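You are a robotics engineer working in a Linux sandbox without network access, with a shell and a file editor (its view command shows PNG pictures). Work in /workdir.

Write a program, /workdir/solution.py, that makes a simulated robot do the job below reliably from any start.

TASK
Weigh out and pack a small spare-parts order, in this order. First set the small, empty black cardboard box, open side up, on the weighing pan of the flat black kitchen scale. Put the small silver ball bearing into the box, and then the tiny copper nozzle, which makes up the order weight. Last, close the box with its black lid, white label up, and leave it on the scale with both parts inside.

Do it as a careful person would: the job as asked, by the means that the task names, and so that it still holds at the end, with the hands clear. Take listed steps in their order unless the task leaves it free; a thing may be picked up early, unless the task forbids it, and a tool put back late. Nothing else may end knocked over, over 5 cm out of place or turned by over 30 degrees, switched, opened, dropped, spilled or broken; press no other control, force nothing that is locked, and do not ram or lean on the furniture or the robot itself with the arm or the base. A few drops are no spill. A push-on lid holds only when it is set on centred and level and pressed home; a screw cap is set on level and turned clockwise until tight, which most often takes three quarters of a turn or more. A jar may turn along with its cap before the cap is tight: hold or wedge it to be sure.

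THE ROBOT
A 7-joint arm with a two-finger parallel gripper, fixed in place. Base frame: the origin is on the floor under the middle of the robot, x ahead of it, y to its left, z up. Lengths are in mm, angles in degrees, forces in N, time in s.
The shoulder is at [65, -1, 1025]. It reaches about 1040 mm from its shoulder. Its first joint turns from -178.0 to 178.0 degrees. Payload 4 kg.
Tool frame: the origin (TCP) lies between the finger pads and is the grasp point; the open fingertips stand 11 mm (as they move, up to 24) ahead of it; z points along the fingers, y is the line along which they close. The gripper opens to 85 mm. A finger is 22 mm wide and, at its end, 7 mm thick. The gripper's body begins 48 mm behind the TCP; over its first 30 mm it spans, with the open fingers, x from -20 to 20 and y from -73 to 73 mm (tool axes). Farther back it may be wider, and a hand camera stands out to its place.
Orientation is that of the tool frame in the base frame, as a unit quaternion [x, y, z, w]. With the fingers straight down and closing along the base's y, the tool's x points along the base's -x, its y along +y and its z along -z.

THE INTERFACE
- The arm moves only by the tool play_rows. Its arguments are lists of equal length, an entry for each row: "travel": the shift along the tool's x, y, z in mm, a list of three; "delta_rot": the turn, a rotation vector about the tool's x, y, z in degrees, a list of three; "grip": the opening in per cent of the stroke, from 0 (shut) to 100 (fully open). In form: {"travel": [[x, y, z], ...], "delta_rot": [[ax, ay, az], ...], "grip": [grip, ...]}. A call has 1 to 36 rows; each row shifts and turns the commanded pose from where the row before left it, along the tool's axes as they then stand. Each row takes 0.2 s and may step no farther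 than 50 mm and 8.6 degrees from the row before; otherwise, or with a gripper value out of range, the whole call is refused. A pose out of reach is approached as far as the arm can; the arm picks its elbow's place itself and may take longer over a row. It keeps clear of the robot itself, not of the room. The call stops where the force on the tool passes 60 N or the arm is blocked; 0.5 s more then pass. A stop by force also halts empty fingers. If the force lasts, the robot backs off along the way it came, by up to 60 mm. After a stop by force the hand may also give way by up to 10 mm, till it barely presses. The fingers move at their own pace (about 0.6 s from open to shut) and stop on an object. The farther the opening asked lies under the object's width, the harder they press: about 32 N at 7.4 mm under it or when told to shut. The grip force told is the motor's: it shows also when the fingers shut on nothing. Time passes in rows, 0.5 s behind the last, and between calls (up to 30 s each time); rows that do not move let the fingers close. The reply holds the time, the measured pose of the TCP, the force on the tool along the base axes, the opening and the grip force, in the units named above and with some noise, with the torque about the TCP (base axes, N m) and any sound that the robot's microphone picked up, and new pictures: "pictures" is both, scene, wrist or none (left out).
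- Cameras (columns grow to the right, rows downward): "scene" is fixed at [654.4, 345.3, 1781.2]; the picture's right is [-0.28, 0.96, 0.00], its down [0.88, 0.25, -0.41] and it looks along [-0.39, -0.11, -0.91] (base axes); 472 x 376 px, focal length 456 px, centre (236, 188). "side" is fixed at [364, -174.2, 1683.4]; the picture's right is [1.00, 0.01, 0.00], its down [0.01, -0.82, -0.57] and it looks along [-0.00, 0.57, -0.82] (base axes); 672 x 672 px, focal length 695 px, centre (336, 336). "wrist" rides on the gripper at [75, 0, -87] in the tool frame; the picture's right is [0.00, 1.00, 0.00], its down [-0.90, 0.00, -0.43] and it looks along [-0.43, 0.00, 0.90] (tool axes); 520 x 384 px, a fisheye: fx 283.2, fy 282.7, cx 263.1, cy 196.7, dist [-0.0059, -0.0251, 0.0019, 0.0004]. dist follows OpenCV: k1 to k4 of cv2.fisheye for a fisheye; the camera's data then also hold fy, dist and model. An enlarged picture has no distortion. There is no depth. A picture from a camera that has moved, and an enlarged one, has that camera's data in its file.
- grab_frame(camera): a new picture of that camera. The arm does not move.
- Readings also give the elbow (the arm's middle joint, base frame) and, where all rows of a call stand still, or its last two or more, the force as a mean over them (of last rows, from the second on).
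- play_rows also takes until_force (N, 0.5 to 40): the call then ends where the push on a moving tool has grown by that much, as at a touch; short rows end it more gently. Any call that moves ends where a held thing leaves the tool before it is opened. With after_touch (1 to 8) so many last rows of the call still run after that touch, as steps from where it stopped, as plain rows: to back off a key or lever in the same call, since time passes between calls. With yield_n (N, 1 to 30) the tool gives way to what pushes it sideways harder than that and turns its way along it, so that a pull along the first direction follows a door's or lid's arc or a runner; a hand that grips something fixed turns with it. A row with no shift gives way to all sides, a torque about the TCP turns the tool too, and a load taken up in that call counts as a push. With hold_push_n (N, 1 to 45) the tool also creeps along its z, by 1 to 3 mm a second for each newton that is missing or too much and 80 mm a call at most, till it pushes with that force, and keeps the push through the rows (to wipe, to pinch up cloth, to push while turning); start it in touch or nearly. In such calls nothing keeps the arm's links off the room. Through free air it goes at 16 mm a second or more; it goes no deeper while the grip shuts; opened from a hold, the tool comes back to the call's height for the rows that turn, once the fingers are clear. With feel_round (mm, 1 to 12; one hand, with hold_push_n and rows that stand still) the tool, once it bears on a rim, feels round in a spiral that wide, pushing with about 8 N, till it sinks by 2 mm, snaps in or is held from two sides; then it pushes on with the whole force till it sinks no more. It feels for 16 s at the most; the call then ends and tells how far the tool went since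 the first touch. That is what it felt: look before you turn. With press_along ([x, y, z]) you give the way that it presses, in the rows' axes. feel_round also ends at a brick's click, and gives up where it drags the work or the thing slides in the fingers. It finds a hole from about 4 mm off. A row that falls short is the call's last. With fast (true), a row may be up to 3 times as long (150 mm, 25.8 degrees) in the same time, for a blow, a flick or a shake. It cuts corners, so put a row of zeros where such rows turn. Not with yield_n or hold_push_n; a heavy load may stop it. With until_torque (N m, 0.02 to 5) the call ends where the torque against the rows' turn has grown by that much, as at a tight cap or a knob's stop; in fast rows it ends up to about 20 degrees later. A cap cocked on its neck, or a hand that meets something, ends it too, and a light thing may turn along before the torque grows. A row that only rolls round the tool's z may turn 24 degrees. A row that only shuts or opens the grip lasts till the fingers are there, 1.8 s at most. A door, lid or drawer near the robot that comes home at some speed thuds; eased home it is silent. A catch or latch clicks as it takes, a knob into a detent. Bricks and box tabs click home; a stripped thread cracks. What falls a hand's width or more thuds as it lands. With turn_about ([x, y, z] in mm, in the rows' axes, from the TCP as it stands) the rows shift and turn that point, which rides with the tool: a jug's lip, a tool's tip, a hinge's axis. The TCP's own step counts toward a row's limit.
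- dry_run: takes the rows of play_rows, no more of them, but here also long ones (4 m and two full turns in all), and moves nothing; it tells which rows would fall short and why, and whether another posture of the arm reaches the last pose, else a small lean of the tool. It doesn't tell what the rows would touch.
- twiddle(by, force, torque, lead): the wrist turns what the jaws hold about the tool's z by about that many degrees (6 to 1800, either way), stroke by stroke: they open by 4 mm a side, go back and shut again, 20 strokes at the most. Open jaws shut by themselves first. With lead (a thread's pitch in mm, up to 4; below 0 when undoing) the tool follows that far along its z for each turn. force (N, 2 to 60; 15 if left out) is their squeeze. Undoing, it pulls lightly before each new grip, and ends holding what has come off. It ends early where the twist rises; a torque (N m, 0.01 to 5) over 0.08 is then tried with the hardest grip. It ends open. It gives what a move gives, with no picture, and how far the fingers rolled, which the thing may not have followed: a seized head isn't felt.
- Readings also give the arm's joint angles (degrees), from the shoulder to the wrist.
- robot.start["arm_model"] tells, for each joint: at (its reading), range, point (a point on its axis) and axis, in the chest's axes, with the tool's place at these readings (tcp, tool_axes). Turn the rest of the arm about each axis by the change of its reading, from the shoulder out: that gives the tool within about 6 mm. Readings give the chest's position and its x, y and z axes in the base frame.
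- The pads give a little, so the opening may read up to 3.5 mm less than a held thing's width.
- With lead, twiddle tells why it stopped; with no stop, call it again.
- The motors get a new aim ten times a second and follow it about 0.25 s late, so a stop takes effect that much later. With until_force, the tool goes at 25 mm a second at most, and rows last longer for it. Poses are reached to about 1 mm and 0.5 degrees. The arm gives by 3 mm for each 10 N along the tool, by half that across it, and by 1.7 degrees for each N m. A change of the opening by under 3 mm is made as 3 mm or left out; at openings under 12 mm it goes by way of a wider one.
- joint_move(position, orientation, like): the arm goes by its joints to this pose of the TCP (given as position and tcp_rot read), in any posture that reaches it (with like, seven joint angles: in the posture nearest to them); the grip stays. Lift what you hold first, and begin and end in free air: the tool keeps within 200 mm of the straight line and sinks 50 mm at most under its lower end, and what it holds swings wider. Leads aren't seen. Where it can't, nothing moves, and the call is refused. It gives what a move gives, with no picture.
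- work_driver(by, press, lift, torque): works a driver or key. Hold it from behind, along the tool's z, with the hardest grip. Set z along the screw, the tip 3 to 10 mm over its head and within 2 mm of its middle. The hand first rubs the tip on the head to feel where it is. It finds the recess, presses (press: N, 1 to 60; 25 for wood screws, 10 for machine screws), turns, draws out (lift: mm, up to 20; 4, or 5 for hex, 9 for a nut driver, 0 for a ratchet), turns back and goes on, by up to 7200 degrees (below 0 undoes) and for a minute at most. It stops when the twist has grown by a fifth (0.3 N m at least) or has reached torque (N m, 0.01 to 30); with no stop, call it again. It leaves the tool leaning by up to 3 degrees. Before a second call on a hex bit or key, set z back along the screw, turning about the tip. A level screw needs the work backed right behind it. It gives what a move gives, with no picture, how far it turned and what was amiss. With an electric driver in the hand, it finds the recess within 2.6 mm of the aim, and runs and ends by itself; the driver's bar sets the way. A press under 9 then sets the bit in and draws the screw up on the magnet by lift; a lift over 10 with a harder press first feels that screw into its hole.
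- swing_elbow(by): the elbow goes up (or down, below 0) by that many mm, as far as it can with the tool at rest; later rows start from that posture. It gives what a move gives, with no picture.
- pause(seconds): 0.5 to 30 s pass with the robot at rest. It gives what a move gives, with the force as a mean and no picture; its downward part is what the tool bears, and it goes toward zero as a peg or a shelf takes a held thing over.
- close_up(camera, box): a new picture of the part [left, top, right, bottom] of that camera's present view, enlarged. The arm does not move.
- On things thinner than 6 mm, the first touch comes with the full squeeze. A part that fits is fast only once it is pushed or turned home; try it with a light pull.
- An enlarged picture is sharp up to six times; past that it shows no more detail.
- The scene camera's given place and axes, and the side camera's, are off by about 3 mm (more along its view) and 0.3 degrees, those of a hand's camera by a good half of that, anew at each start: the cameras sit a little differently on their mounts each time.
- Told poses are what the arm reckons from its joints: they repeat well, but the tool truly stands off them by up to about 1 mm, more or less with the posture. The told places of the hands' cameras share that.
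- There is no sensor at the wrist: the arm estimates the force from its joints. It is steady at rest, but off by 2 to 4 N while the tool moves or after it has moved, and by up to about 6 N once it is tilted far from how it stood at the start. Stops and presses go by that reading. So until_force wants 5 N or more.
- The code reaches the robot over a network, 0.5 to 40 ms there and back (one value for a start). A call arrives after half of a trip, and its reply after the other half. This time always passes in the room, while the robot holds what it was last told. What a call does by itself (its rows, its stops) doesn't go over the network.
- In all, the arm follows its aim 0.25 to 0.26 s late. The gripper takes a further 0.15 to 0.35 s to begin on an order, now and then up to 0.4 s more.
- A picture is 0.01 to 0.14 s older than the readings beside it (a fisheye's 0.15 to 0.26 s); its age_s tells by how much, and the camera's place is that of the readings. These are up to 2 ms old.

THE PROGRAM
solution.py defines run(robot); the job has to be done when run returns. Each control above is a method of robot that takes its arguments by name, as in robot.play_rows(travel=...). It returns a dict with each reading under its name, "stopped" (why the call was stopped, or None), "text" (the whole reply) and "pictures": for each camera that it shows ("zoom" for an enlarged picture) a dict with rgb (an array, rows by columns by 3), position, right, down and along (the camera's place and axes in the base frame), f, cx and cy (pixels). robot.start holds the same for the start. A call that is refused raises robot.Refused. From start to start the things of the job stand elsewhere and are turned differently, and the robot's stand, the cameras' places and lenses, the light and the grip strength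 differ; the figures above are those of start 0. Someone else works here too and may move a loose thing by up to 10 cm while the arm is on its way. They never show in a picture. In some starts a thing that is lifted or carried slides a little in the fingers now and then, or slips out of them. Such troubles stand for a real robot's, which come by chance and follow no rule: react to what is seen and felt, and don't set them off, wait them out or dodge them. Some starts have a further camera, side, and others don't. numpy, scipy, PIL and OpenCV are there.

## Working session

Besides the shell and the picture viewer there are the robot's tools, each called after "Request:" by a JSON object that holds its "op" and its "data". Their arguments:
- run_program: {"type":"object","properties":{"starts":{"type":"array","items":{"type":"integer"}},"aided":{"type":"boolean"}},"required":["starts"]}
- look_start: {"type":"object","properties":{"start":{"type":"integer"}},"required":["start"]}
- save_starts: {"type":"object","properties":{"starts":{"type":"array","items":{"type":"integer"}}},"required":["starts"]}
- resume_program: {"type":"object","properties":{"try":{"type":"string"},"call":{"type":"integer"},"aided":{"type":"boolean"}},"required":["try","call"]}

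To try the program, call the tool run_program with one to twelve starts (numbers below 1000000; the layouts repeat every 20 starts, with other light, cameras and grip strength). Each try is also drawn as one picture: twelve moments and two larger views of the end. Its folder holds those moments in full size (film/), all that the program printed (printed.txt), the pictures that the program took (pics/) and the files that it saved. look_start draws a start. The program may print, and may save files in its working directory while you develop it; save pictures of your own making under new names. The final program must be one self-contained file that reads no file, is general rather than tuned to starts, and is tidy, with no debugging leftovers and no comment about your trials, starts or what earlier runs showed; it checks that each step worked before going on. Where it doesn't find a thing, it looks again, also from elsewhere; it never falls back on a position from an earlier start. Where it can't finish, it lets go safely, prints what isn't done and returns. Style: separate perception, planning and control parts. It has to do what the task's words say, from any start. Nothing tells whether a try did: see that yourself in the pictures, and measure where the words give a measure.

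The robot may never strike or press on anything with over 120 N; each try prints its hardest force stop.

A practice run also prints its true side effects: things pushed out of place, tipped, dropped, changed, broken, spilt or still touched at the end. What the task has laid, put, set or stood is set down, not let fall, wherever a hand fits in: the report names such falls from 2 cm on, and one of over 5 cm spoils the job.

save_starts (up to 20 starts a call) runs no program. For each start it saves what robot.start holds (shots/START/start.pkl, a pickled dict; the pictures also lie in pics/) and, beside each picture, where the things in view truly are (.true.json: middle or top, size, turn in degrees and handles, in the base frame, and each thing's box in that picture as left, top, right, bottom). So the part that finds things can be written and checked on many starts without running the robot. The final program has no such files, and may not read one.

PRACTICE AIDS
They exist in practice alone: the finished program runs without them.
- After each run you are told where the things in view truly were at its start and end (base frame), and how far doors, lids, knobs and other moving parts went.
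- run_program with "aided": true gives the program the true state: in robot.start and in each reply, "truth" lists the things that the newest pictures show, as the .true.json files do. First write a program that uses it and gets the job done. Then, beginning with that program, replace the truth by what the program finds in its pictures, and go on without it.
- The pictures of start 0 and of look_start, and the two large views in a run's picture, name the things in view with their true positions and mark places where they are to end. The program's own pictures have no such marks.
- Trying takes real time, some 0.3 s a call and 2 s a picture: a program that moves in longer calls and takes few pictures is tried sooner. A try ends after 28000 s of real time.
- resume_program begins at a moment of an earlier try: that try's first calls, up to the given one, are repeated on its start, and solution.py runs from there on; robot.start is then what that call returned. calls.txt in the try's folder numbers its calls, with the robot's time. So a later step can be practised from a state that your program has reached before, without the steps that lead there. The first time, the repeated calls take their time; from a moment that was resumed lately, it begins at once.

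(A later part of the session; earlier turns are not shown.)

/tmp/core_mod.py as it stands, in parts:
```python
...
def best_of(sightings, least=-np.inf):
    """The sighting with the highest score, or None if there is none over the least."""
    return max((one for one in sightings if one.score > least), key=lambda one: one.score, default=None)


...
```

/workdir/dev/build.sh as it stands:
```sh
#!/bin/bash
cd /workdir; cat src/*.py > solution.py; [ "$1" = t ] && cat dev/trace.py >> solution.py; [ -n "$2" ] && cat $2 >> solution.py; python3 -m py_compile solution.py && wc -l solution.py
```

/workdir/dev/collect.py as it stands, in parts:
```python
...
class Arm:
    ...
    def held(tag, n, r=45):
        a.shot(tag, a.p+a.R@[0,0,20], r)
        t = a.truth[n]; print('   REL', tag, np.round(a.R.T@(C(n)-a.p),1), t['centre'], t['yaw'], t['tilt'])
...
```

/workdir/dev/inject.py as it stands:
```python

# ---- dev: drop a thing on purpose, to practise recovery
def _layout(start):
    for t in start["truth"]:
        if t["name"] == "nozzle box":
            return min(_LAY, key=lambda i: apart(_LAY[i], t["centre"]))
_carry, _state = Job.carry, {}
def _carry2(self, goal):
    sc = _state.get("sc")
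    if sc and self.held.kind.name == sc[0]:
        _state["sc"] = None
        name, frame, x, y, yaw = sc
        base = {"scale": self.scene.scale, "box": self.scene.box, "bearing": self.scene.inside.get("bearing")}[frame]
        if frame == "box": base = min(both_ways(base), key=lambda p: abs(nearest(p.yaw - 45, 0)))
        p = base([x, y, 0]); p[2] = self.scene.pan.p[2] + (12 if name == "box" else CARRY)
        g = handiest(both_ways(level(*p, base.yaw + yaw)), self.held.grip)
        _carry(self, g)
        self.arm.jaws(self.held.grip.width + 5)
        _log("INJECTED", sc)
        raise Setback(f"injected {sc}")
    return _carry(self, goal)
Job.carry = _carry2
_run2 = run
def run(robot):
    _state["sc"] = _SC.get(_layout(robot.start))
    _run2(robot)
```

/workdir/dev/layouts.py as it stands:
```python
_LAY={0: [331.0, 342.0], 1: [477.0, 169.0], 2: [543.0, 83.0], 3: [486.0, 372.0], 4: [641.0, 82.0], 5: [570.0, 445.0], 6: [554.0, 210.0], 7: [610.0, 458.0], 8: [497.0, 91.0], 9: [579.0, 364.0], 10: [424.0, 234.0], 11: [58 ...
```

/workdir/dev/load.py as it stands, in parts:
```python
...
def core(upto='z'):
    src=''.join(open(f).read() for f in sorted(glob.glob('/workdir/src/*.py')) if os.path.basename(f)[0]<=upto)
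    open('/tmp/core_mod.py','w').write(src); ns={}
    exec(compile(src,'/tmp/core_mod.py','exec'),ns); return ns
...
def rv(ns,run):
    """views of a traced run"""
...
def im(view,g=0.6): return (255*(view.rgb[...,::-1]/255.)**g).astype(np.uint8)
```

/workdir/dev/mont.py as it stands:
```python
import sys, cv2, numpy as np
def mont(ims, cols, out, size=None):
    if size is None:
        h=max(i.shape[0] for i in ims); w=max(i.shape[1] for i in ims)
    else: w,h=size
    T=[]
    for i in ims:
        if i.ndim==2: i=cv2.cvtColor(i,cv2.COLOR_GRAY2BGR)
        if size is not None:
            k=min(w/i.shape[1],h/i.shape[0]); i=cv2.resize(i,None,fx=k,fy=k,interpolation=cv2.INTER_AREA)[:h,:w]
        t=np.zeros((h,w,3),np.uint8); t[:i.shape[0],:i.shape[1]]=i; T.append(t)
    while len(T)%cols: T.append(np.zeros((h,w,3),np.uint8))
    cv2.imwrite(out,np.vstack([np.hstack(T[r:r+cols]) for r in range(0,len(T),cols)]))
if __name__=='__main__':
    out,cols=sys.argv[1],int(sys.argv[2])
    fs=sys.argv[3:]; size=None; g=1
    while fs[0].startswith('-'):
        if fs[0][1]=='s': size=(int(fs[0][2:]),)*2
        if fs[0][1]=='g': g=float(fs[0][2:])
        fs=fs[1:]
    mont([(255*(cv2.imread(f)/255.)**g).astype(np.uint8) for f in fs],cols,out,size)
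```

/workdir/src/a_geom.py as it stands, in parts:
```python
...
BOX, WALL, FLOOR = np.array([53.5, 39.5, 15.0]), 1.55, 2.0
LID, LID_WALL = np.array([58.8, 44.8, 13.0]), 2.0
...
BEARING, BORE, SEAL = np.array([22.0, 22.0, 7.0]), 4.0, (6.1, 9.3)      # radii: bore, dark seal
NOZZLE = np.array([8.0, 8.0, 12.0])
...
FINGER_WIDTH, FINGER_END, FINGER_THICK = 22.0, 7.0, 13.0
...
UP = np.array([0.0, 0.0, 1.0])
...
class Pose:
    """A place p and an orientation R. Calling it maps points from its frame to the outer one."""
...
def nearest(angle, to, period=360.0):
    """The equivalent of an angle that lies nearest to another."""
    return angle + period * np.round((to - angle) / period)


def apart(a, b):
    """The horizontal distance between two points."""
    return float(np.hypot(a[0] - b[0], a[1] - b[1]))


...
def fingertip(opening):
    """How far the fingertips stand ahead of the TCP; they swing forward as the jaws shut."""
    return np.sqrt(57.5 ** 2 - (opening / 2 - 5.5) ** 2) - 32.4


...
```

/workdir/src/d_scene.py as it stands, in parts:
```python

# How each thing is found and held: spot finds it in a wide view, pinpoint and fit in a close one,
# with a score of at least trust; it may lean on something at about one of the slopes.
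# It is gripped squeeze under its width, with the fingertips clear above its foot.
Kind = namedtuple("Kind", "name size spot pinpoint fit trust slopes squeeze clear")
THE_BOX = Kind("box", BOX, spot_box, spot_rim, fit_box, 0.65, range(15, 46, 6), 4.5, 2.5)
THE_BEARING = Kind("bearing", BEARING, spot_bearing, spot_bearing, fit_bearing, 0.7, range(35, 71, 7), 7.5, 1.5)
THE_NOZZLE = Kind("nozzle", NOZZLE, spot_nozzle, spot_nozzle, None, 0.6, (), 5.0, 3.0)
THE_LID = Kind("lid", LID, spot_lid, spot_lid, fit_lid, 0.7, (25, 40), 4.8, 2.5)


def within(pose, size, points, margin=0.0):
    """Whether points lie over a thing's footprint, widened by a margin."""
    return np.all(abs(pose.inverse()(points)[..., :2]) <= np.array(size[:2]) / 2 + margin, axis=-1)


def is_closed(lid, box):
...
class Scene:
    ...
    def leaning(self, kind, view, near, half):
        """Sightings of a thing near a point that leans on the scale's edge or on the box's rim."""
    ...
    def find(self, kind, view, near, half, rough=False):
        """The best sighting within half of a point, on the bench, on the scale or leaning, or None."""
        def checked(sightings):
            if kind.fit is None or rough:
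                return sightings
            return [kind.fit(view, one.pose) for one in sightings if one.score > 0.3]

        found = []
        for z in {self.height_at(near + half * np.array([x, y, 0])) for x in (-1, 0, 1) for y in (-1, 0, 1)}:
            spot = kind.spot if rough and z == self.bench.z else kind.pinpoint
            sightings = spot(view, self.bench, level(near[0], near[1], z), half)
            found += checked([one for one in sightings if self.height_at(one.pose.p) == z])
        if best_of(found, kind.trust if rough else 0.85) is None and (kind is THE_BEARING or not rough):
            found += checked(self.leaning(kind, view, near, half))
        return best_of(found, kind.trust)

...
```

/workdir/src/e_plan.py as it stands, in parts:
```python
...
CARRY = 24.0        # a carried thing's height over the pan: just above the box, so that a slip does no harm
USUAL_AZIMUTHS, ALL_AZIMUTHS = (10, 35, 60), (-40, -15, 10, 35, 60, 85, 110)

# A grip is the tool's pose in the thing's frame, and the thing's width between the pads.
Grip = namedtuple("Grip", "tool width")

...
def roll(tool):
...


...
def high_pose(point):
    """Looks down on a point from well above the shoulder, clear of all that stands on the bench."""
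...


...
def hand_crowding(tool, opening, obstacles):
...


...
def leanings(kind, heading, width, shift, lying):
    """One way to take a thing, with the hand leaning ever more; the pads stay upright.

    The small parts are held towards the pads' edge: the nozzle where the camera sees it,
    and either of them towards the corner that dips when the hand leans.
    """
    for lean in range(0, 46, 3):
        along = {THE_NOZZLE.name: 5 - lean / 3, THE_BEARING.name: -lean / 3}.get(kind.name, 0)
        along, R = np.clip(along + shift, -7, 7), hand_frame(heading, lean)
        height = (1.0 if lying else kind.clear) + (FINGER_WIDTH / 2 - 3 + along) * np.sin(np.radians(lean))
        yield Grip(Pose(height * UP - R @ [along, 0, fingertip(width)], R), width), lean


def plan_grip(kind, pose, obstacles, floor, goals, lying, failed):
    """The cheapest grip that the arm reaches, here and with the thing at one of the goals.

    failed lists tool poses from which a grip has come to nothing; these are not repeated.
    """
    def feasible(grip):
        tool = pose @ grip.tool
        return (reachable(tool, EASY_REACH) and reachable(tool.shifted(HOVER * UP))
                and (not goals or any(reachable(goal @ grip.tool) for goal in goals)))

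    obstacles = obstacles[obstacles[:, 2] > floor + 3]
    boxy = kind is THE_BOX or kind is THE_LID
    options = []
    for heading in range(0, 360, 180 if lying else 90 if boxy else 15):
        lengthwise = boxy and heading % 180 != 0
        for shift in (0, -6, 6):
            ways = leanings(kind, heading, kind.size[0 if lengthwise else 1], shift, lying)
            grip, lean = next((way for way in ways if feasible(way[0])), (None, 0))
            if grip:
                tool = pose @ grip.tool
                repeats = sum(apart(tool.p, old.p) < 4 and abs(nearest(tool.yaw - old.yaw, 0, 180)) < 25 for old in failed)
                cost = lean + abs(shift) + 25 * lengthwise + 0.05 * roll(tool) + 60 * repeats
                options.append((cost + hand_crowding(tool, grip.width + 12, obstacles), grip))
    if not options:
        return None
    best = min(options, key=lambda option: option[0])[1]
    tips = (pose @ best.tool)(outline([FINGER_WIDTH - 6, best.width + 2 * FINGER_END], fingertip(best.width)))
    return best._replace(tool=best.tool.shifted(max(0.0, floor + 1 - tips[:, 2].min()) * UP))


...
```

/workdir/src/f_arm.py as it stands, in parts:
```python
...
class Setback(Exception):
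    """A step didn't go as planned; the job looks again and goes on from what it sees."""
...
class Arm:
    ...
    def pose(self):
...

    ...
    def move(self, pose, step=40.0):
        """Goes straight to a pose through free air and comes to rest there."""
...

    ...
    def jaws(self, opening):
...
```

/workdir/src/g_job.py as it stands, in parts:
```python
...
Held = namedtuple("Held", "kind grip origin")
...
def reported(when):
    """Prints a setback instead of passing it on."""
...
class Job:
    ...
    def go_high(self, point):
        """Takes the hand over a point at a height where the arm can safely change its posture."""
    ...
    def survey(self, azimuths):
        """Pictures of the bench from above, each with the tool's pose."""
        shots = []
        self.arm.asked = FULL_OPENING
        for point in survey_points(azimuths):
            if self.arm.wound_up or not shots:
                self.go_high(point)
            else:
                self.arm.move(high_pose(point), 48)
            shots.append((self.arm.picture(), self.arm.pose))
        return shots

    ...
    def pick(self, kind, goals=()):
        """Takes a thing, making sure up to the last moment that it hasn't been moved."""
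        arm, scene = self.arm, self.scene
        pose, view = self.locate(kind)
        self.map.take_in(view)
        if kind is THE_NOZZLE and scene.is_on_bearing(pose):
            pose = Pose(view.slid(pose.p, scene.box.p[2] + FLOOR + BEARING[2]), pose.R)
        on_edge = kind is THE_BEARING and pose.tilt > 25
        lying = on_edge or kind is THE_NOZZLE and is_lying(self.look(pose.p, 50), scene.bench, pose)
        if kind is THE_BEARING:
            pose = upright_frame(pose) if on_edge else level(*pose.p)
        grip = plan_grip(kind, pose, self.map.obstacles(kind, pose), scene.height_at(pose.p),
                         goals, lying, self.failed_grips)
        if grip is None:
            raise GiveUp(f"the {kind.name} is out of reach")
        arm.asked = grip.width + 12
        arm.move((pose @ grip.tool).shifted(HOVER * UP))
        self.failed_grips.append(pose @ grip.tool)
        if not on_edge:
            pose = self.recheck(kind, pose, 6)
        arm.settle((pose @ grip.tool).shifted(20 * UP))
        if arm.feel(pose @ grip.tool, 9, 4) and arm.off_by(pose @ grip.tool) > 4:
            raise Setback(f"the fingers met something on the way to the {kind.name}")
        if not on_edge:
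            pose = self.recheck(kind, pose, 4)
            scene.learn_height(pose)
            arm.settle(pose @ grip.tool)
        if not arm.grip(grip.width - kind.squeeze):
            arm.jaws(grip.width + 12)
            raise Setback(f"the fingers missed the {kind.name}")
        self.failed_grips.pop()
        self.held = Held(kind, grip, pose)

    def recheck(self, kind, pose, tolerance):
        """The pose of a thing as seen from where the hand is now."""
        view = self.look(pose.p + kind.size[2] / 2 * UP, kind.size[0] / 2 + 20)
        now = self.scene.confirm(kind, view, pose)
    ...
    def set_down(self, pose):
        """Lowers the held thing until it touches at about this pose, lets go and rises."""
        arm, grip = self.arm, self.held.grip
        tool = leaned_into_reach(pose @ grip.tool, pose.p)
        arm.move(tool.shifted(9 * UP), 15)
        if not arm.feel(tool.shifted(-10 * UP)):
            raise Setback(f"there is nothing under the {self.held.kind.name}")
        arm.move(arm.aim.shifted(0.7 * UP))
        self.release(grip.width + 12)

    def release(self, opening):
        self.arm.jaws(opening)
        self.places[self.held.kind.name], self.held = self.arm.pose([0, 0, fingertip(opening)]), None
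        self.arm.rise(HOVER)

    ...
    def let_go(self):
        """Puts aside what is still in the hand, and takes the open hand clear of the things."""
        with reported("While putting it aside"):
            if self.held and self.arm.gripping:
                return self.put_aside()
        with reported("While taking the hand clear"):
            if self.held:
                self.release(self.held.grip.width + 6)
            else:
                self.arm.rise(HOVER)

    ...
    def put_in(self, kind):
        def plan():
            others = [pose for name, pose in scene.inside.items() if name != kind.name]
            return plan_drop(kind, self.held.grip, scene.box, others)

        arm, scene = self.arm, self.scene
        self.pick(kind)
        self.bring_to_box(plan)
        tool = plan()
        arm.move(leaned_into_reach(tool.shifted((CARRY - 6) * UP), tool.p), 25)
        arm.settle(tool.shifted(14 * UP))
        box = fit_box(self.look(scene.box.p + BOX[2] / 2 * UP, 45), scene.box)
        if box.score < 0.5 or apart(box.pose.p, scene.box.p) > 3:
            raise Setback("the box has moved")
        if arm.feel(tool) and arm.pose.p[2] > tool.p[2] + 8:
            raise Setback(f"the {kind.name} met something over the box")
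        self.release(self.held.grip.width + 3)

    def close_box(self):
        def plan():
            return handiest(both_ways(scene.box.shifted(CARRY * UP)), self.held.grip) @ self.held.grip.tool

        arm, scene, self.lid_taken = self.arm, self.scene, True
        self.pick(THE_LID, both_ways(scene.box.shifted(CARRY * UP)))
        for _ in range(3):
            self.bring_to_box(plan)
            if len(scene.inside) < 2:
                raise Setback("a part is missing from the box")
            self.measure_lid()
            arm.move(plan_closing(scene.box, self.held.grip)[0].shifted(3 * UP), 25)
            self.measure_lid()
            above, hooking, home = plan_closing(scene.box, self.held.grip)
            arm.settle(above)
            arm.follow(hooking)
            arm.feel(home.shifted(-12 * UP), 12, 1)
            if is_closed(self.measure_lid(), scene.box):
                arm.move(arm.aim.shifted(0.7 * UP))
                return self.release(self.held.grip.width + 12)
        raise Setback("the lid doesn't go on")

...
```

```bash
cd /workdir; python3 - <<'E'
p='src/d_scene.py'; s=open(p).read()
old=s[s.index('# How each thing'):s.index('def within')]
new='''# How each thing is found and held: spot finds it in a wide view, pinpoint and fit in a close one,
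# with a score of at least trust; it may lean on something at about one of the slopes.
# It is gripped squeeze under its width, with the fingertips clear above its foot (upright, on its side).
Kind = namedtuple("Kind", "name size spot pinpoint fit trust slopes squeeze clear")
THE_BOX = Kind("box", BOX, spot_box, spot_rim, fit_box,
               trust=0.65, slopes=range(15, 46, 6), squeeze=4.5, clear=(2.5, None))
THE_BEARING = Kind("bearing", BEARING, spot_bearing, spot_bearing, fit_bearing,
                   trust=0.7, slopes=range(35, 71, 7), squeeze=7.5, clear=(1.5, 7.0))
THE_NOZZLE = Kind("nozzle", NOZZLE, spot_nozzle, spot_nozzle, None,
                  trust=0.6, slopes=(), squeeze=5.0, clear=(3.0, 1.0))
THE_LID = Kind("lid", LID, spot_lid, spot_lid, fit_lid,
               trust=0.7, slopes=(25, 40), squeeze=4.8, clear=(2.5, None))


'''
s=s.replace(old,new)
s=s.replace('''        if best_of(found, kind.trust if rough else 0.85) is None and (kind is THE_BEARING or not rough):
            found += checked(self.leaning(kind, view, near, half))
''','''        best = best_of(found, kind.trust if rough else 0.85)
        if (best is None or best.pose.tilt > 15) and (kind is THE_BEARING or not rough):
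            found = checked(self.leaning(kind, view, near, half)) + found
''')
open(p,'w').write(s)

p='src/e_plan.py'; s=open(p).read()
s=s.replace('''# A grip is the tool's pose in the thing's frame, and the thing's width between the pads.
Grip = namedtuple("Grip", "tool width")''','''# A grip is the tool's pose in the thing's frame, the thing's width, and the opening on the way to it.
Grip = namedtuple("Grip", "tool width opening")''')
s=s.replace('''        height = (1.0 if lying else kind.clear) + (FINGER_WIDTH / 2 - 3 + along) * np.sin(np.radians(lean))
        yield Grip(Pose(height * UP - R @ [along, 0, fingertip(width)], R), width), lean
''','''        height = kind.clear[lying] + (FINGER_WIDTH / 2 - 3 + along) * np.sin(np.radians(lean))
        yield Grip(Pose(height * UP - R @ [along, 0, fingertip(width)], R), width, width + 12), lean
''')
old=s[s.index('    obstacles = obstacles[obstacles[:, 2] > floor'):s.index('    tips = (pose @ best.tool)')]
new='''    def cost(grip):
        tool = pose @ grip.tool
        repeats = sum(apart(tool.p, old.p) < 4 and abs(nearest(tool.yaw - old.yaw, 0, 180)) < 25 for old in failed)
        return 0.05 * roll(tool) + 60 * repeats + hand_crowding(tool, grip.opening, obstacles)

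    obstacles = obstacles[obstacles[:, 2] > floor + 3]
    boxy = kind is THE_BOX or kind is THE_LID
    options = []
    for heading in range(0, 360, 90 if boxy else 15):
        askew = (boxy or lying) and heading % 180 != 0
        for shift in (0, -6, 6):
            ways = leanings(kind, heading, kind.size[0 if askew else 1], shift, lying)
            grip, lean = next((way for way in ways if feasible(way[0])), (None, 0))
            if grip:
                effort = lean + abs(shift) + askew * (25 if boxy else 80)
                narrow = grip._replace(opening=grip.width + 5)
                options += [(effort + cost(grip), grip), (effort + 30 + cost(narrow), narrow)]
    if not options:
        return None
    best = min(options, key=lambda option: option[0])[1]
'''
s=s.replace(old,new)
open(p,'w').write(s)

p='src/g_job.py'; s=open(p).read()
s=s.replace('''        arm.asked = grip.width + 12
''','''        arm.asked = grip.opening
''')
s=s.replace('''            arm.jaws(grip.width + 12)
''','''            arm.jaws(grip.opening)
''')
s=s.replace('''        self.held = Held(kind, grip, pose)

''','''        self.held = Held(kind, grip, pose)
        if on_edge:
            raise Setback("the bearing stands on edge and is first laid flat")

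''')
s=s.replace('''        on_edge = kind is THE_BEARING and pose.tilt > 25
''','''        on_edge = kind is THE_BEARING and bool(pose.tilt > 25)
''')
s=s.replace('self.release(grip.width + 12)','self.release(12)').replace('self.release(self.held.grip.width + 6)','self.release(6)').replace('self.release(self.held.grip.width + 3)','self.release(3)').replace('self.release(self.held.grip.width + 12)','self.release(12)')
s=s.replace('''    def release(self, opening):
        self.arm.jaws(opening)
''','''    def release(self, spare):
        """Opens the jaws to so much more than the held thing's width, and rises."""
        opening = max(self.held.grip.width, self.arm.reply["width"]) + spare
        self.arm.jaws(opening)
''')
open(p,'w').write(s)
E
cat > dev/sc3.py <<'E'
_SC = {7: ("bearing","scale",-112,10,0), 16: ("nozzle","bearing",1.5,1,0), 2: ("bearing","box",-31,0,0), 3: ("bearing","box",0,-16,0), 4: ("bearing","box",22,0,0),
       5: ("bearing","box",0,26,0)}
E
cat dev/layouts.py dev/sc3.py dev/inject.py > /tmp/extra.py; dev/build.sh t /tmp/extra.py
```

```text
1413 solution.py
```

Request:
{"op": "run_program", "data": {"starts": [7,16,2,3,4,5], "aided": true}}

```text
start 7: the program ran to its end; ended at 194 s after 166 calls; force stops 0; side effects: none; picture: runs/016_start7/film.png
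truly, at the start (base frame, mm): nozzle box middle [610.0, 458.0, 887.0], turned 167.0 degrees; kitchen scale pan top [444.0, 543.0, 898.0], turned -45.0 degrees; ball bearing middle [684.0, 169.0, 883.0], turned -69.0 degrees; copper nozzle middle [624.0, 335.0, 886.0], turned 78.0 degrees; nozzle box lid middle [402.0, 313.0, 886.0], turned 7.0 degrees
truly, at the end (base frame, mm): nozzle box middle [442.0, 545.0, 905.0], turned -135.0 degrees; kitchen scale pan top [444.0, 543.0, 898.0], turned -45.0 degrees; ball bearing middle [443.0, 539.0, 903.0], turned 6.0 degrees; copper nozzle middle [450.0, 556.0, 906.0], turned 107.0 degrees; nozzle box lid middle [442.0, 545.0, 908.0], turned 45.0 degrees; kitchen scale middle [431.0, 531.0, 889.0], turned -45.0 degrees; kitchen scale tare button middle [409.0, 431.0, 899.0], slid to -0.0 (shut 0.0, open 2.0); frame corner screw middle [352.0, 737.0, 902.0], turned to 0.0 degrees (shut 0.0, open 1440.0); frame corner middle [389.0, 744.0, 889.0], turned -45.0 degrees; steel parts dish middle [721.0, 531.0, 901.0], turned -45.0 degrees; orange test cube middle [700.0, 679.0, 890.0], turned 5.0 degrees; white test cube middle [741.0, 656.0, 890.0], turned -20.0 degrees; blue test cube middle [759.0, 615.0, 890.0], turned -45.0 degrees; glass wash jar middle [261.0, 856.0, 925.0], turned -45.0 degrees; filament dryer dial middle [512.0, 908.0, 923.0], turned to 0.0 degrees (shut 0.0, open 180.0); spares case latch middle [803.0, 337.0, 965.0], slid to 0.0 (shut 0.0, open 26.0)
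truly, parts that move: spares case latch slides from 0 (shut) to 26 (open) mm: 0 at the start, 0 to 0 on the way, 0 at the end; spares case lid turns from 0 (shut) to 96 (open) degrees: -0 at the start, -0 to -0 on the way, -0 at the end; kitchen scale tare button slides from 0 (shut) to 2 (open) mm: -0 at the start, -0 to -0 on the way, -0 at the end; frame corner screw turns from 0 (shut) to 1440 (open) degrees: 0 at the start, 0 to 0 on the way, 0 at the end; printer door turns from 0 (shut) to 100 (open) degrees: 57.1 at the start, 57.1 to 57.1 on the way, 57.1 at the end; filament dryer dial turns from 0 (shut) to 180 (open) degrees: 0 at the start, 0 to 0 on the way, 0 at the end
Trying again: the bearing has moved.
Trying again: injected ('bearing', 'scale', -112, 10, 0).
Done: the box stands closed on the scale with the bearing and the nozzle in it.

start 16: the program ran to its end; ended at 210 s after 194 calls; force stops 0; side effects: none; picture: runs/016_start16/film.png
truly, at the start (base frame, mm): nozzle box middle [553.0, 392.0, 887.0], turned 161.0 degrees; kitchen scale pan top [373.0, 472.0, 898.0], turned -45.0 degrees; ball bearing middle [597.0, 339.0, 883.0], turned -130.0 degrees; copper nozzle middle [503.0, 146.0, 886.0], turned 160.0 degrees; nozzle box lid middle [264.0, 320.0, 886.0], turned 1.0 degrees; kitchen scale tare button middle [339.0, 360.0, 899.0], slid to -0.0 (shut 0.0, open 2.0); kitchen scale middle [361.0, 460.0, 889.0], turned -45.0 degrees
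truly, at the end (base frame, mm): nozzle box middle [372.0, 474.0, 905.0], turned -135.0 degrees; kitchen scale pan top [373.0, 472.0, 898.0], turned -45.0 degrees; ball bearing middle [372.0, 469.0, 903.0], turned -23.0 degrees; copper nozzle middle [381.0, 483.0, 903.0], turned 45.0 degrees; nozzle box lid middle [373.0, 474.0, 908.0], turned 45.0 degrees; kitchen scale middle [361.0, 460.0, 889.0], turned -45.0 degrees; kitchen scale tare button middle [339.0, 360.0, 899.0], slid to -0.0 (shut 0.0, open 2.0); frame corner screw middle [281.0, 666.0, 902.0], turned to 0.0 degrees (shut 0.0, open 1440.0); frame corner middle [319.0, 673.0, 889.0], turned -45.0 degrees; steel parts dish middle [651.0, 460.0, 901.0], turned -45.0 degrees; orange test cube middle [629.0, 608.0, 890.0], turned 5.0 degrees; white test cube middle [670.0, 585.0, 890.0], turned -20.0 degrees; blue test cube middle [689.0, 544.0, 890.0], turned -45.0 degrees; glass wash jar middle [191.0, 785.0, 925.0], turned -45.0 degrees; spares case latch middle [733.0, 266.0, 965.0], slid to 0.0 (shut 0.0, open 26.0); filament dryer dial middle [441.0, 837.0, 923.0], turned to 0.0 degrees (shut 0.0, open 180.0)
truly, parts that move: kitchen scale tare button slides from 0 (shut) to 2 (open) mm: -0 at the start, -0 to -0 on the way, -0 at the end; spares case latch slides from 0 (shut) to 26 (open) mm: 0 at the start, 0 to 0 on the way, 0 at the end; spares case lid turns from 0 (shut) to 96 (open) degrees: -0 at the start, -0 to -0 on the way, -0 at the end; frame corner screw turns from 0 (shut) to 1440 (open) degrees: 0 at the start, 0 to 0 on the way, 0 at the end; filament dryer dial turns from 0 (shut) to 180 (open) degrees: 0 at the start, 0 to 0 on the way, 0 at the end; printer door turns from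 0 (shut) to 100 (open) degrees: 57.1 at the start, 57.1 to 57.1 on the way, 57.1 at the end; printer menu dial turns from 0 (shut) to 240 (open) degrees: 0 at the start, 0 to 0 on the way, 0 at the end
Trying again: the thing slipped out of the fingers.
Trying again: the fingers met something on the way to the nozzle.
Trying again: the fingers met something on the way to the nozzle.
Trying again: the lid has moved.
Done: the box stands closed on the scale with the bearing and the nozzle in it.

start 2: the program ran to its end; ended at 501 s after 396 calls; force stops 0; side effects: none; picture: runs/016_start2/film.png
truly, at the start (base frame, mm): nozzle box middle [543.0, 83.0, 887.0], turned -39.0 degrees; kitchen scale pan top [409.0, 437.0, 898.0], turned -45.0 degrees; ball bearing middle [605.0, 322.0, 883.0], turned 165.0 degrees; copper nozzle middle [245.0, 334.0, 886.0], turned -156.0 degrees; nozzle box lid middle [409.0, 164.0, 886.0], turned 74.0 degrees; kitchen scale tare button middle [374.0, 325.0, 899.0], slid to -0.0 (shut 0.0, open 2.0)
truly, at the end (base frame, mm): nozzle box middle [410.0, 437.0, 905.0], turned 45.0 degrees; kitchen scale pan top [409.0, 437.0, 898.0], turned -45.0 degrees; ball bearing middle [381.0, 409.0, 909.0], turned 135.0 degrees; copper nozzle middle [245.0, 334.0, 886.0], turned -156.0 degrees; nozzle box lid middle [409.0, 164.0, 886.0], turned 74.0 degrees; kitchen scale middle [396.0, 424.0, 889.0], turned -45.0 degrees; kitchen scale tare button middle [374.0, 325.0, 899.0], slid to -0.0 (shut 0.0, open 2.0); frame corner screw middle [317.0, 631.0, 902.0], turned to 0.0 degrees (shut 0.0, open 1440.0); frame corner middle [354.0, 637.0, 889.0], turned -45.0 degrees; steel parts dish middle [686.0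, 424.0, 901.0], turned -45.0 degrees; orange test cube middle [665.0, 573.0, 890.0], turned 5.0 degrees; glass wash jar middle [226.0, 750.0, 925.0], turned -45.0 degrees; white test cube middle [706.0, 550.0, 890.0], turned -20.0 degrees; blue test cube middle [724.0, 509.0, 890.0], turned -45.0 degrees
truly, parts that move: kitchen scale tare button slides from 0 (shut) to 2 (open) mm: -0 at the start, -0 to -0 on the way, -0 at the end; spares case latch slides from 0 (shut) to 26 (open) mm: 0 at the start, 0 to 0 on the way, 0 at the end; spares case lid turns from 0 (shut) to 96 (open) degrees: -0 at the start, -0 to -0 on the way, -0 at the end; frame corner screw turns from 0 (shut) to 1440 (open) degrees: 0 at the start, 0 to 0 on the way, 0 at the end; filament dryer dial turns from 0 (shut) to 180 (open) degrees: 0 at the start, 0 to 0 on the way, 0 at the end
Trying again: the box has moved.
Trying again: injected ('bearing', 'box', -31, 0, 0).
Trying again: the arm fell short.
While taking the hand clear: the arm fell short.
Trying again: the arm fell short.
Trying again: the arm fell short.
While taking the hand clear: the arm fell short.
Trying again: the arm fell short.
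Trying again: the arm fell short.
While taking the hand clear: the arm fell short.
Trying again: the arm fell short.
Trying again: the arm fell short.
While taking the hand clear: the arm fell short.
Trying again: the arm fell short.
Trying again: the arm fell short.
While taking the hand clear: the arm fell short.
Trying again: the arm fell short.
Trying again: the arm fell short.
While taking the hand clear: the arm fell short.
Trying again: the arm fell short.
Not done: the bearing is not in the box, and the box is open (too many setbacks).

start 3: the program ran to its end; ended at 565 s after 446 calls; force stops 0; side effects: none; picture: runs/016_start3/film.png
truly, at the start (base frame, mm): nozzle box middle [486.0, 372.0, 887.0], turned 155.0 degrees; kitchen scale pan top [444.0, 543.0, 898.0], turned -45.0 degrees; ball bearing middle [515.0, 310.0, 883.0], turned -47.0 degrees; copper nozzle middle [558.0, 501.0, 886.0], turned -29.0 degrees; nozzle box lid middle [616.0, 256.0, 886.0], turned 81.0 degrees; kitchen scale tare button middle [409.0, 431.0, 899.0], slid to -0.0 (shut 0.0, open 2.0); kitchen scale middle [431.0, 531.0, 889.0], turned -45.0 degrees
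truly, at the end (base frame, mm): nozzle box middle [444.0, 544.0, 905.0], turned -135.0 degrees; kitchen scale pan top [444.0, 543.0, 898.0], turned -45.0 degrees; ball bearing middle [450.0, 540.0, 911.0], turned 44.0 degrees; copper nozzle middle [558.0, 501.0, 886.0], turned -29.0 degrees; nozzle box lid middle [616.0, 256.0, 886.0], turned 81.0 degrees
truly, parts that move: kitchen scale tare button slides from 0 (shut) to 2 (open) mm: -0 at the start, -0 to -0 on the way, -0 at the end; spares case lid turns from 0 (shut) to 96 (open) degrees: -0 at the start, -0 to -0 on the way, -0 at the end; spares case latch slides from 0 (shut) to 26 (open) mm: 0 at the start, 0 to 0 on the way, 0 at the end; frame corner screw turns from 0 (shut) to 1440 (open) degrees: 0 at the start, 0 to 0 on the way, 0 at the end; filament dryer dial turns from 0 (shut) to 180 (open) degrees: 0 at the start, 0 to 0 on the way, 0 at the end
Trying again: injected ('bearing', 'box', 0, -16, 0).
Trying again: the arm fell short.
While taking the hand clear: the arm fell short.
Trying again: the arm fell short.
Trying again: the arm fell short.
While taking the hand clear: the arm fell short.
Trying again: the arm fell short.
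Trying again: the arm fell short.
While taking the hand clear: the arm fell short.
Trying again: the arm fell short.
Trying again: the arm fell short.
While taking the hand clear: the arm fell short.
Trying again: the arm fell short.
Trying again: the arm fell short.
While taking the hand clear: the arm fell short.
Trying again: the arm fell short.
Trying again: the arm fell short.
While taking the hand clear: the arm fell short.
Trying again: the arm fell short.
Trying again: the arm fell short.
While taking the hand clear: the arm fell short.
While taking the hand clear: the arm fell short.
Not done: the bearing is not in the box, and the box is open (too many setbacks).

start 4: the program ran to its end; ended at 698 s after 554 calls; force stops 0; side effects: none; picture: runs/016_start4/film.png
truly, at the start (base frame, mm): nozzle box middle [641.0, 82.0, 887.0], turned 173.0 degrees; kitchen scale pan top [444.0, 473.0, 898.0], turned -45.0 degrees; ball bearing middle [525.0, 359.0, 883.0], turned 149.0 degrees; copper nozzle middle [438.0, 284.0, 886.0], turned 18.0 degrees; nozzle box lid middle [620.0, 352.0, 886.0], turned -37.0 degrees; kitchen scale tare button middle [409.0, 360.0, 899.0], slid to -0.0 (shut 0.0, open 2.0); kitchen scale middle [431.0, 460.0, 889.0], turned -45.0 degrees
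truly, at the end (base frame, mm): nozzle box middle [448.0, 464.0, 905.0], turned -108.0 degrees; kitchen scale pan top [444.0, 473.0, 898.0], turned -45.0 degrees; ball bearing middle [450.0, 481.0, 911.0], turned 166.0 degrees; copper nozzle middle [438.0, 284.0, 886.0], turned 18.0 degrees; nozzle box lid middle [620.0, 352.0, 886.0], turned -37.0 degrees
truly, parts that move: kitchen scale tare button slides from 0 (shut) to 2 (open) mm: -0 at the start, -0 to -0 on the way, -0 at the end; spares case latch slides from 0 (shut) to 26 (open) mm: 0 at the start, 0 to 0 on the way, 0 at the end; spares case lid turns from 0 (shut) to 96 (open) degrees: -0 at the start, -0 to -0 on the way, -0 at the end; frame corner screw turns from 0 (shut) to 1440 (open) degrees: 0 at the start, 0 to 0 on the way, 0 at the end; filament dryer dial turns from 0 (shut) to 180 (open) degrees: 0 at the start, 0 to 0 on the way, 0 at the end
Trying again: injected ('bearing', 'box', 22, 0, 0).
Trying again: the fingers met something on the way to the bearing.
Trying again: the fingers met something on the way to the bearing.
Trying again: the fingers missed the bearing.
Trying again: the fingers missed the bearing.
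Trying again: the fingers missed the bearing.
Trying again: the arm fell short.
While taking the hand clear: the arm fell short.
Trying again: the arm fell short.
While taking the hand clear: the arm fell short.
Trying again: the arm fell short.
While taking the hand clear: the arm fell short.
Trying again: the arm fell short.
While taking the hand clear: the arm fell short.
Trying again: the arm fell short.
While taking the hand clear: the arm fell short.
Trying again: the arm fell short.
While taking the hand clear: the arm fell short.
Trying again: the arm fell short.
While taking the hand clear: the arm fell short.
Trying again: the arm fell short.
While taking the hand clear: the arm fell short.
While taking the hand clear: the arm fell short.
Not done: the bearing is not in the box, and the box is open (too many setbacks).

start 5: the program ran to its end; ended at 212 s after 177 calls; force stops 0; side effects: none; picture: runs/016_start5/film.png
truly, at the start (base frame, mm): nozzle box middle [570.0, 445.0, 887.0], turned 61.0 degrees; kitchen scale pan top [409.0, 508.0, 898.0], turned -45.0 degrees; ball bearing middle [404.0, 312.0, 883.0], turned -51.0 degrees; copper nozzle middle [556.0, 147.0, 886.0], turned -97.0 degrees; nozzle box lid middle [477.0, 202.0, 886.0], turned 71.0 degrees; kitchen scale tare button middle [374.0, 395.0, 899.0], slid to -0.0 (shut 0.0, open 2.0); kitchen scale middle [396.0, 495.0, 889.0], turned -45.0 degrees
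truly, at the end (base frame, mm): nozzle box middle [407.0, 509.0, 905.0], turned 46.0 degrees; kitchen scale pan top [409.0, 508.0, 898.0], turned -45.0 degrees; ball bearing middle [409.0, 504.0, 903.0], turned 24.0 degrees; copper nozzle middle [416.0, 520.0, 906.0], turned -74.0 degrees; nozzle box lid middle [407.0, 508.0, 908.0], turned 46.0 degrees; kitchen scale middle [396.0, 495.0, 889.0], turned -45.0 degrees; kitchen scale tare button middle [374.0, 395.0, 899.0], slid to -0.0 (shut 0.0, open 2.0); frame corner screw middle [317.0, 702.0, 902.0], turned to 0.0 degrees (shut 0.0, open 1440.0); frame corner middle [354.0, 708.0, 889.0], turned -45.0 degrees; steel parts dish middle [686.0, 495.0, 901.0], turned -45.0 degrees; orange test cube middle [664.0, 644.0, 890.0], turned 5.0 degrees; white test cube middle [705.0, 621.0, 890.0], turned -20.0 degrees; blue test cube middle [724.0, 580.0, 890.0], turned -45.0 degrees; glass wash jar middle [226.0, 820.0, 925.0], turned -45.0 degrees; spares case latch middle [768.0, 301.0, 965.0], slid to 0.0 (shut 0.0, open 26.0); filament dryer dial middle [476.0, 873.0, 923.0], turned to 0.0 degrees (shut 0.0, open 180.0)
truly, parts that move: kitchen scale tare button slides from 0 (shut) to 2 (open) mm: -0 at the start, -0 to -0 on the way, -0 at the end; spares case latch slides from 0 (shut) to 26 (open) mm: 0 at the start, 0 to 0 on the way, 0 at the end; spares case lid turns from 0 (shut) to 96 (open) degrees: -0 at the start, -0 to -0 on the way, -0 at the end; frame corner screw turns from 0 (shut) to 1440 (open) degrees: 0 at the start, 0 to 0 on the way, 0 at the end; filament dryer dial turns from 0 (shut) to 180 (open) degrees: 0 at the start, 0 to 0 on the way, 0 at the end; top bench drawer unit drawer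 slides from 0 (shut) to 455 (open) mm: 0 at the start, 0 to 0 on the way, 0 at the end
Trying again: injected ('bearing', 'box', 0, 26, 0).
Trying again: the fingers met something on the way to the bearing.
Trying again: the bearing stands on edge and is first laid flat.
Done: the box stands closed on the scale with the bearing and the nozzle in it.
```

```bash
cd /workdir; grep -m3 -B5 "out of reach" runs/016_start2/log.txt | grep -v close | cut -c1-260 | head -14; for r in 2 3 4; do awk '/INJECTED/{f=1} f' runs/016_start$r/log.txt | grep '^find( bear\|^plan_grip\|^pick' | cut -c1-200 | head -$((r==4?24:3)); echo; done; cd dev; python3 - <<'E'
from load import *
ns=core(); import re; ims=[]
for r in (2,3,4):
    V=rv(ns,f'016_start{r}')
    L=open(f'/workdir/runs/016_start{r}/log.txt').read().split('INJECTED')[1]
    ids=list(map(int,re.findall(r'contents\( V(\d+)',L)))
    for i in ([ids[0],ids[-1]] if r==4 else ids[:1]): ims.append(cv2.resize(im(V[i]),(450,450)))
cv2.imwrite('/workdir/v/a.png',np.hstack(ims))
E
```

```text
   #106 play_ n5 [362.8 212.9 1178.0 y35.0 t25.7] w85.3/0.1 F[-0.7, 1.6, 0.7] j3=-8.6 j4=96.9 t132.2  
   #108 play_ n6 [244.6 321.4 1177.7 y59.8 t25.5] w85.3/0.0 F[-1.0, 1.0, 0.6] j3=-19.7 j4=96.7 t134.0  
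   #110 play_ n5 [325.4 459.9 1177.7 y59.8 t25.5] w85.3/0.0 F[-1.2, 1.3, 0.0] j3=-26.1 j4=74.2 t135.5  
   #112 play_ n6 [105.9 528.1 1176.5 y85.1 t25.4] w85.3/0.0 F[-0.9, 0.7, 0.5] j3=-36.2 j4=74.1 t137.3  
   #114 play_ n5 [92.4 369.0 1179.0 y84.8 t25.5] w85.3/0.1 F[-0.2, -0.2, 0.7] j3=-27.2 j4=96.2 t138.8  
   #116 play_ n6 [18.7 359.7 1179.8 y96.8 t25.0] w85.3/0.1 F[-0.3, 0.0, 0.2] j3=43.8 j4=98.3 t144.2  ['out of reach, approached as far as the arm can: row 3 (row 3: the arm would meet the robot']
locate( bearing) RAISED Setback the arm fell short TRUE [381.0, 409.0, 909.0] y135.0 t90 foot896.0
pick( bearing) RAISED Setback the arm fell short TRUE [381.0, 409.0, 909.0] y135.0 t90 foot896.0
   #117 play_ n4 [19.1 358.6 1179.6 y96.6 t25.1] w85.3/0.0 F[-0.4, 0.4, 1.1] j3=43.6 j4=98.4 t144.9  ['out of reach, approached as far as the arm can: row 1 (row 1: the arm would meet the robot']
let_go() -> None 0.0s
   #118 play_ n12 [370.9 408.5 1039.3 y54.0 t25.4] w85.3/0.0 F[-0.6, 1.4, -0.1] j3=95.4 j4=101.3 t148.1  ['out of reach, approached as far as the arm can: row 11 (row 11: joint 1 at its end (1 is a']
find( bearing V30 [388.5 415.  924.3] 16 True) -> None 0.2s TRUE [381.0, 409.0, 909.0] y135.0 t90 foot896.0
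find( bearing V30 [388.5 415.  924.3] 120 True) -> None 4.4s TRUE [381.0, 409.0, 909.0] y135.0 t90 foot896.0
find( bearing V37 [407.6 438.6 897.4] 16 True) -> None 0.3s TRUE [381.0, 409.0, 909.0] y135.0 t90 foot896.0

find( bearing V24 [455.9 532.3 923.1] 16 True) -> None 0.3s TRUE [450.0, 540.0, 911.0] y44.0 t90 foot895.0
find( bearing V24 [455.9 532.3 923.1] 120 True) -> None 4.3s TRUE [450.0, 540.0, 911.0] y44.0 t90 foot895.0
find( bearing V31 [443.3 542.4 897.1] 16 True) -> None 0.3s TRUE [450.0, 540.0, 911.0] y44.0 t90 foot895.0

find( bearing V24 [458.2 487.1 923.7] 16 True) -> 0.86[458.6 487.0 908.1 y-11.7 t49.0] 0.2s TRUE [456.0, 486.0, 911.0] y-180.0 t52 foot897.0
find( bearing V25 [458.6 487.  908.1] 12) -> 1.00[458.7 487.2 908.5 y-13.2 t51.7] 0.3s TRUE [456.0, 486.0, 911.0] y-180.0 t52 foot897.0
plan_grip(bearing [456.7 485.3 899.9 y-135.1 t0.0] arr(2572, 3) 897.76 () True ()) -> grip[-6.0 0.0 31.8 y180.0 t0.0]w22.0 0.0s TRUE [456.0, 486.0, 911.0] y-180.0 t52 foot897.0
pick( bearing) RAISED Setback the fingers met something on the way to the bearing TRUE [456.0, 486.0, 911.0] y-180.0 t52 foot897.0
find( bearing V29 [458.7 487.2 908.5] 16 True) -> 0.86[457.9 487.4 907.9 y-11.7 t49.0] 0.2s TRUE [456.0, 486.0, 911.0] y-180.0 t52 foot897.0
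find( bearing V30 [457.9 487.4 907.9] 12) -> 1.00[458.5 487.3 908.3 y-13.4 t52.0] 0.3s TRUE [456.0, 486.0, 911.0] y-180.0 t52 foot897.0
plan_grip(bearing [456.6 485.4 899.7 y-135.0 t0.0] arr(2567, 3) 897.76 () True ([461.0 489.5 931.7 y44.9 t0.0])) -> grip[0.0 0.0 31.8 y180.0 t0.0]w22.0 0.0s TRUE [456.0, 486.0, 911.0] y-180.0 t52 foot
pick( bearing) RAISED Setback the fingers met something on the way to the bearing TRUE [456.0, 486.0, 911.0] y-179.0 t52 foot897.0
find( bearing V34 [458.5 487.3 908.3] 16 True) -> 0.87[458.7 487.5 907.4 y-15.8 t56.0] 0.2s TRUE [456.0, 486.0, 911.0] y-179.0 t52 foot897.0
find( bearing V35 [458.7 487.5 907.4] 12) -> 1.00[458.4 487.4 908.6 y-13.6 t52.4] 0.2s TRUE [456.0, 486.0, 911.0] y-179.0 t52 foot897.0
plan_grip(bearing [456.5 485.4 899.9 y-135.0 t0.0] arr(2570, 3) 897.76 () True ([461.0 489.5 931.7 y44.9 t0.0],[456.6 485.4 931.5 y45.0 t0.0])) -> grip[0.0 0.0 31.8 y-90.0 t0.0]w22.0 0.0s TRUE [456.0,
pick( bearing) RAISED Setback the fingers missed the bearing TRUE [455.0, 485.0, 911.0] y-178.0 t53 foot897.0
find( bearing V39 [458.4 487.4 908.6] 16 True) -> 0.85[457.0 487.0 907.3 y-15.8 t56.0] 0.2s TRUE [455.0, 485.0, 911.0] y-178.0 t53 foot897.0
find( bearing V40 [457.  487.  907.3] 12) -> 1.00[457.2 486.5 908.6 y-13.8 t52.5] 0.4s TRUE [455.0, 485.0, 911.0] y-178.0 t53 foot897.0
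plan_grip(bearing [455.2 484.5 899.9 y-135.2 t0.0] arr(2587, 3) 897.76 () True ([461.0 489.5 931.7 y44.9 t0.0],[456.6 485.4 931.5 y45.0 t0.0],[456.5 485.4 931.7 y135.0 t0.0])) -> grip[1.6 -5.8 31.8 y1
pick( bearing) RAISED Setback the fingers missed the bearing TRUE [453.0, 484.0, 911.0] y-171.0 t63 foot896.0
find( bearing V44 [457.2 486.5 908.6] 16 True) -> 0.88[454.8 486.4 909.4 y-14.8 t63.0] 0.2s TRUE [453.0, 484.0, 911.0] y-171.0 t63 foot896.0
find( bearing V45 [454.8 486.4 909.4] 12) -> 1.00[454.5 486.7 909.6 y-15.0 t63.0] 0.3s TRUE [453.0, 484.0, 911.0] y-171.0 t63 foot896.0
plan_grip(bearing [452.9 483.9 899.8 y-119.2 t0.0] arr(2628, 3) 897.76 () True ([461.0 489.5 931.7 y44.9 t0.0],[456.6 485.4 931.5 y45.0 t0.0],[456.5 485.4 931.7 y135.0 t0.0])) -> grip[0.0 0.0 31.8 y10
pick( bearing) RAISED Setback the fingers missed the bearing TRUE [450.0, 481.0, 911.0] y166.0 t90 foot896.0
find( bearing V49 [454.5 486.7 909.6] 16 True) -> None 0.2s TRUE [450.0, 481.0, 911.0] y166.0 t90 foot896.0
find( bearing V49 [454.5 486.7 909.6] 120 True) -> None 2.9s TRUE [450.0, 481.0, 911.0] y166.0 t90 foot896.0
find( bearing V56 [443.4 470.7 897.8] 16 True) -> None 0.2s TRUE [450.0, 481.0, 911.0] y166.0 t90 foot896.0
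find( bearing V56 [443.4 470.7 897.8] 120 True) -> None 3.2s TRUE [450.0, 481.0, 911.0] y166.0 t90 foot896.0
```

View /workdir/v/a.png

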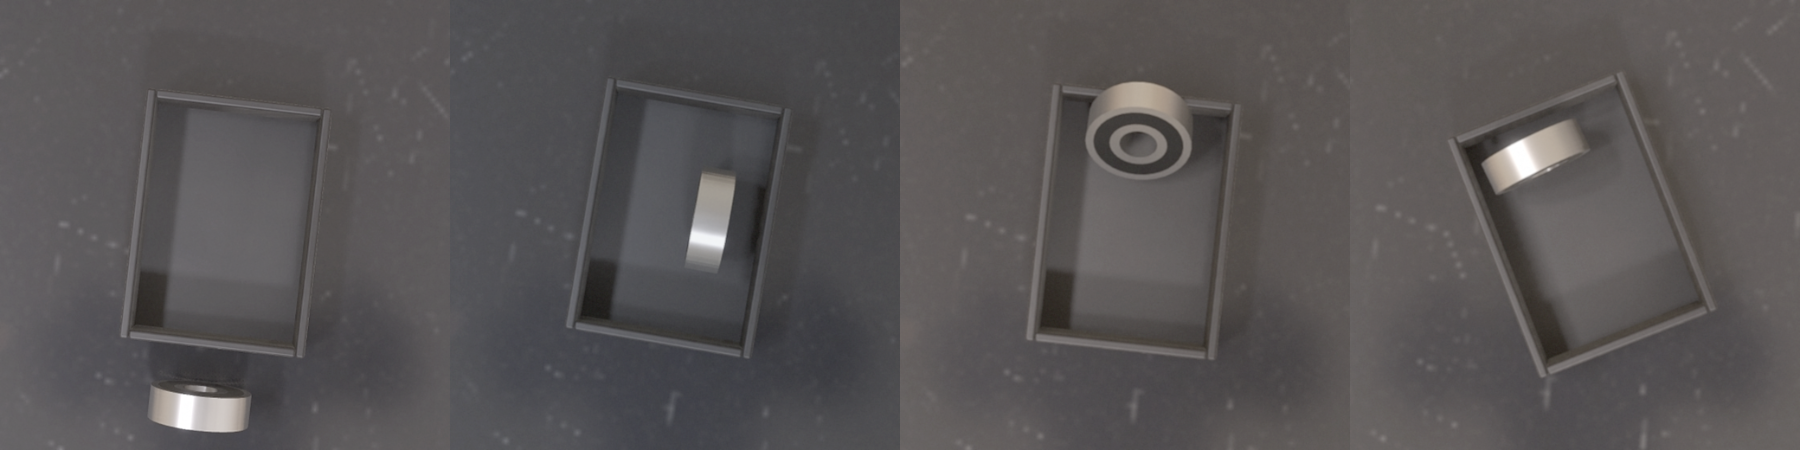

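```bash
cd /workdir; python3 - <<'E'
p='src/e_plan.py'; s=open(p).read()
s=s.replace('(-40, -15, 10, 35, 60, 85, 110)','(-40, -15, 10, 35, 60, 85)')
open(p,'w').write(s)
p='src/g_job.py'; s=open(p).read()
s=s.replace('''            if self.arm.wound_up or not shots:
                self.go_high(point)
            else:
                self.arm.move(high_pose(point), 48)
''','''            if self.arm.wound_up or not shots:
                self.go_high(point)
            else:
                with reported("While looking round"):
                    self.arm.move(high_pose(point), 48)
''')
open(p,'w').write(s)
E
dev/build.sh t
```

```text
1385 solution.py
```

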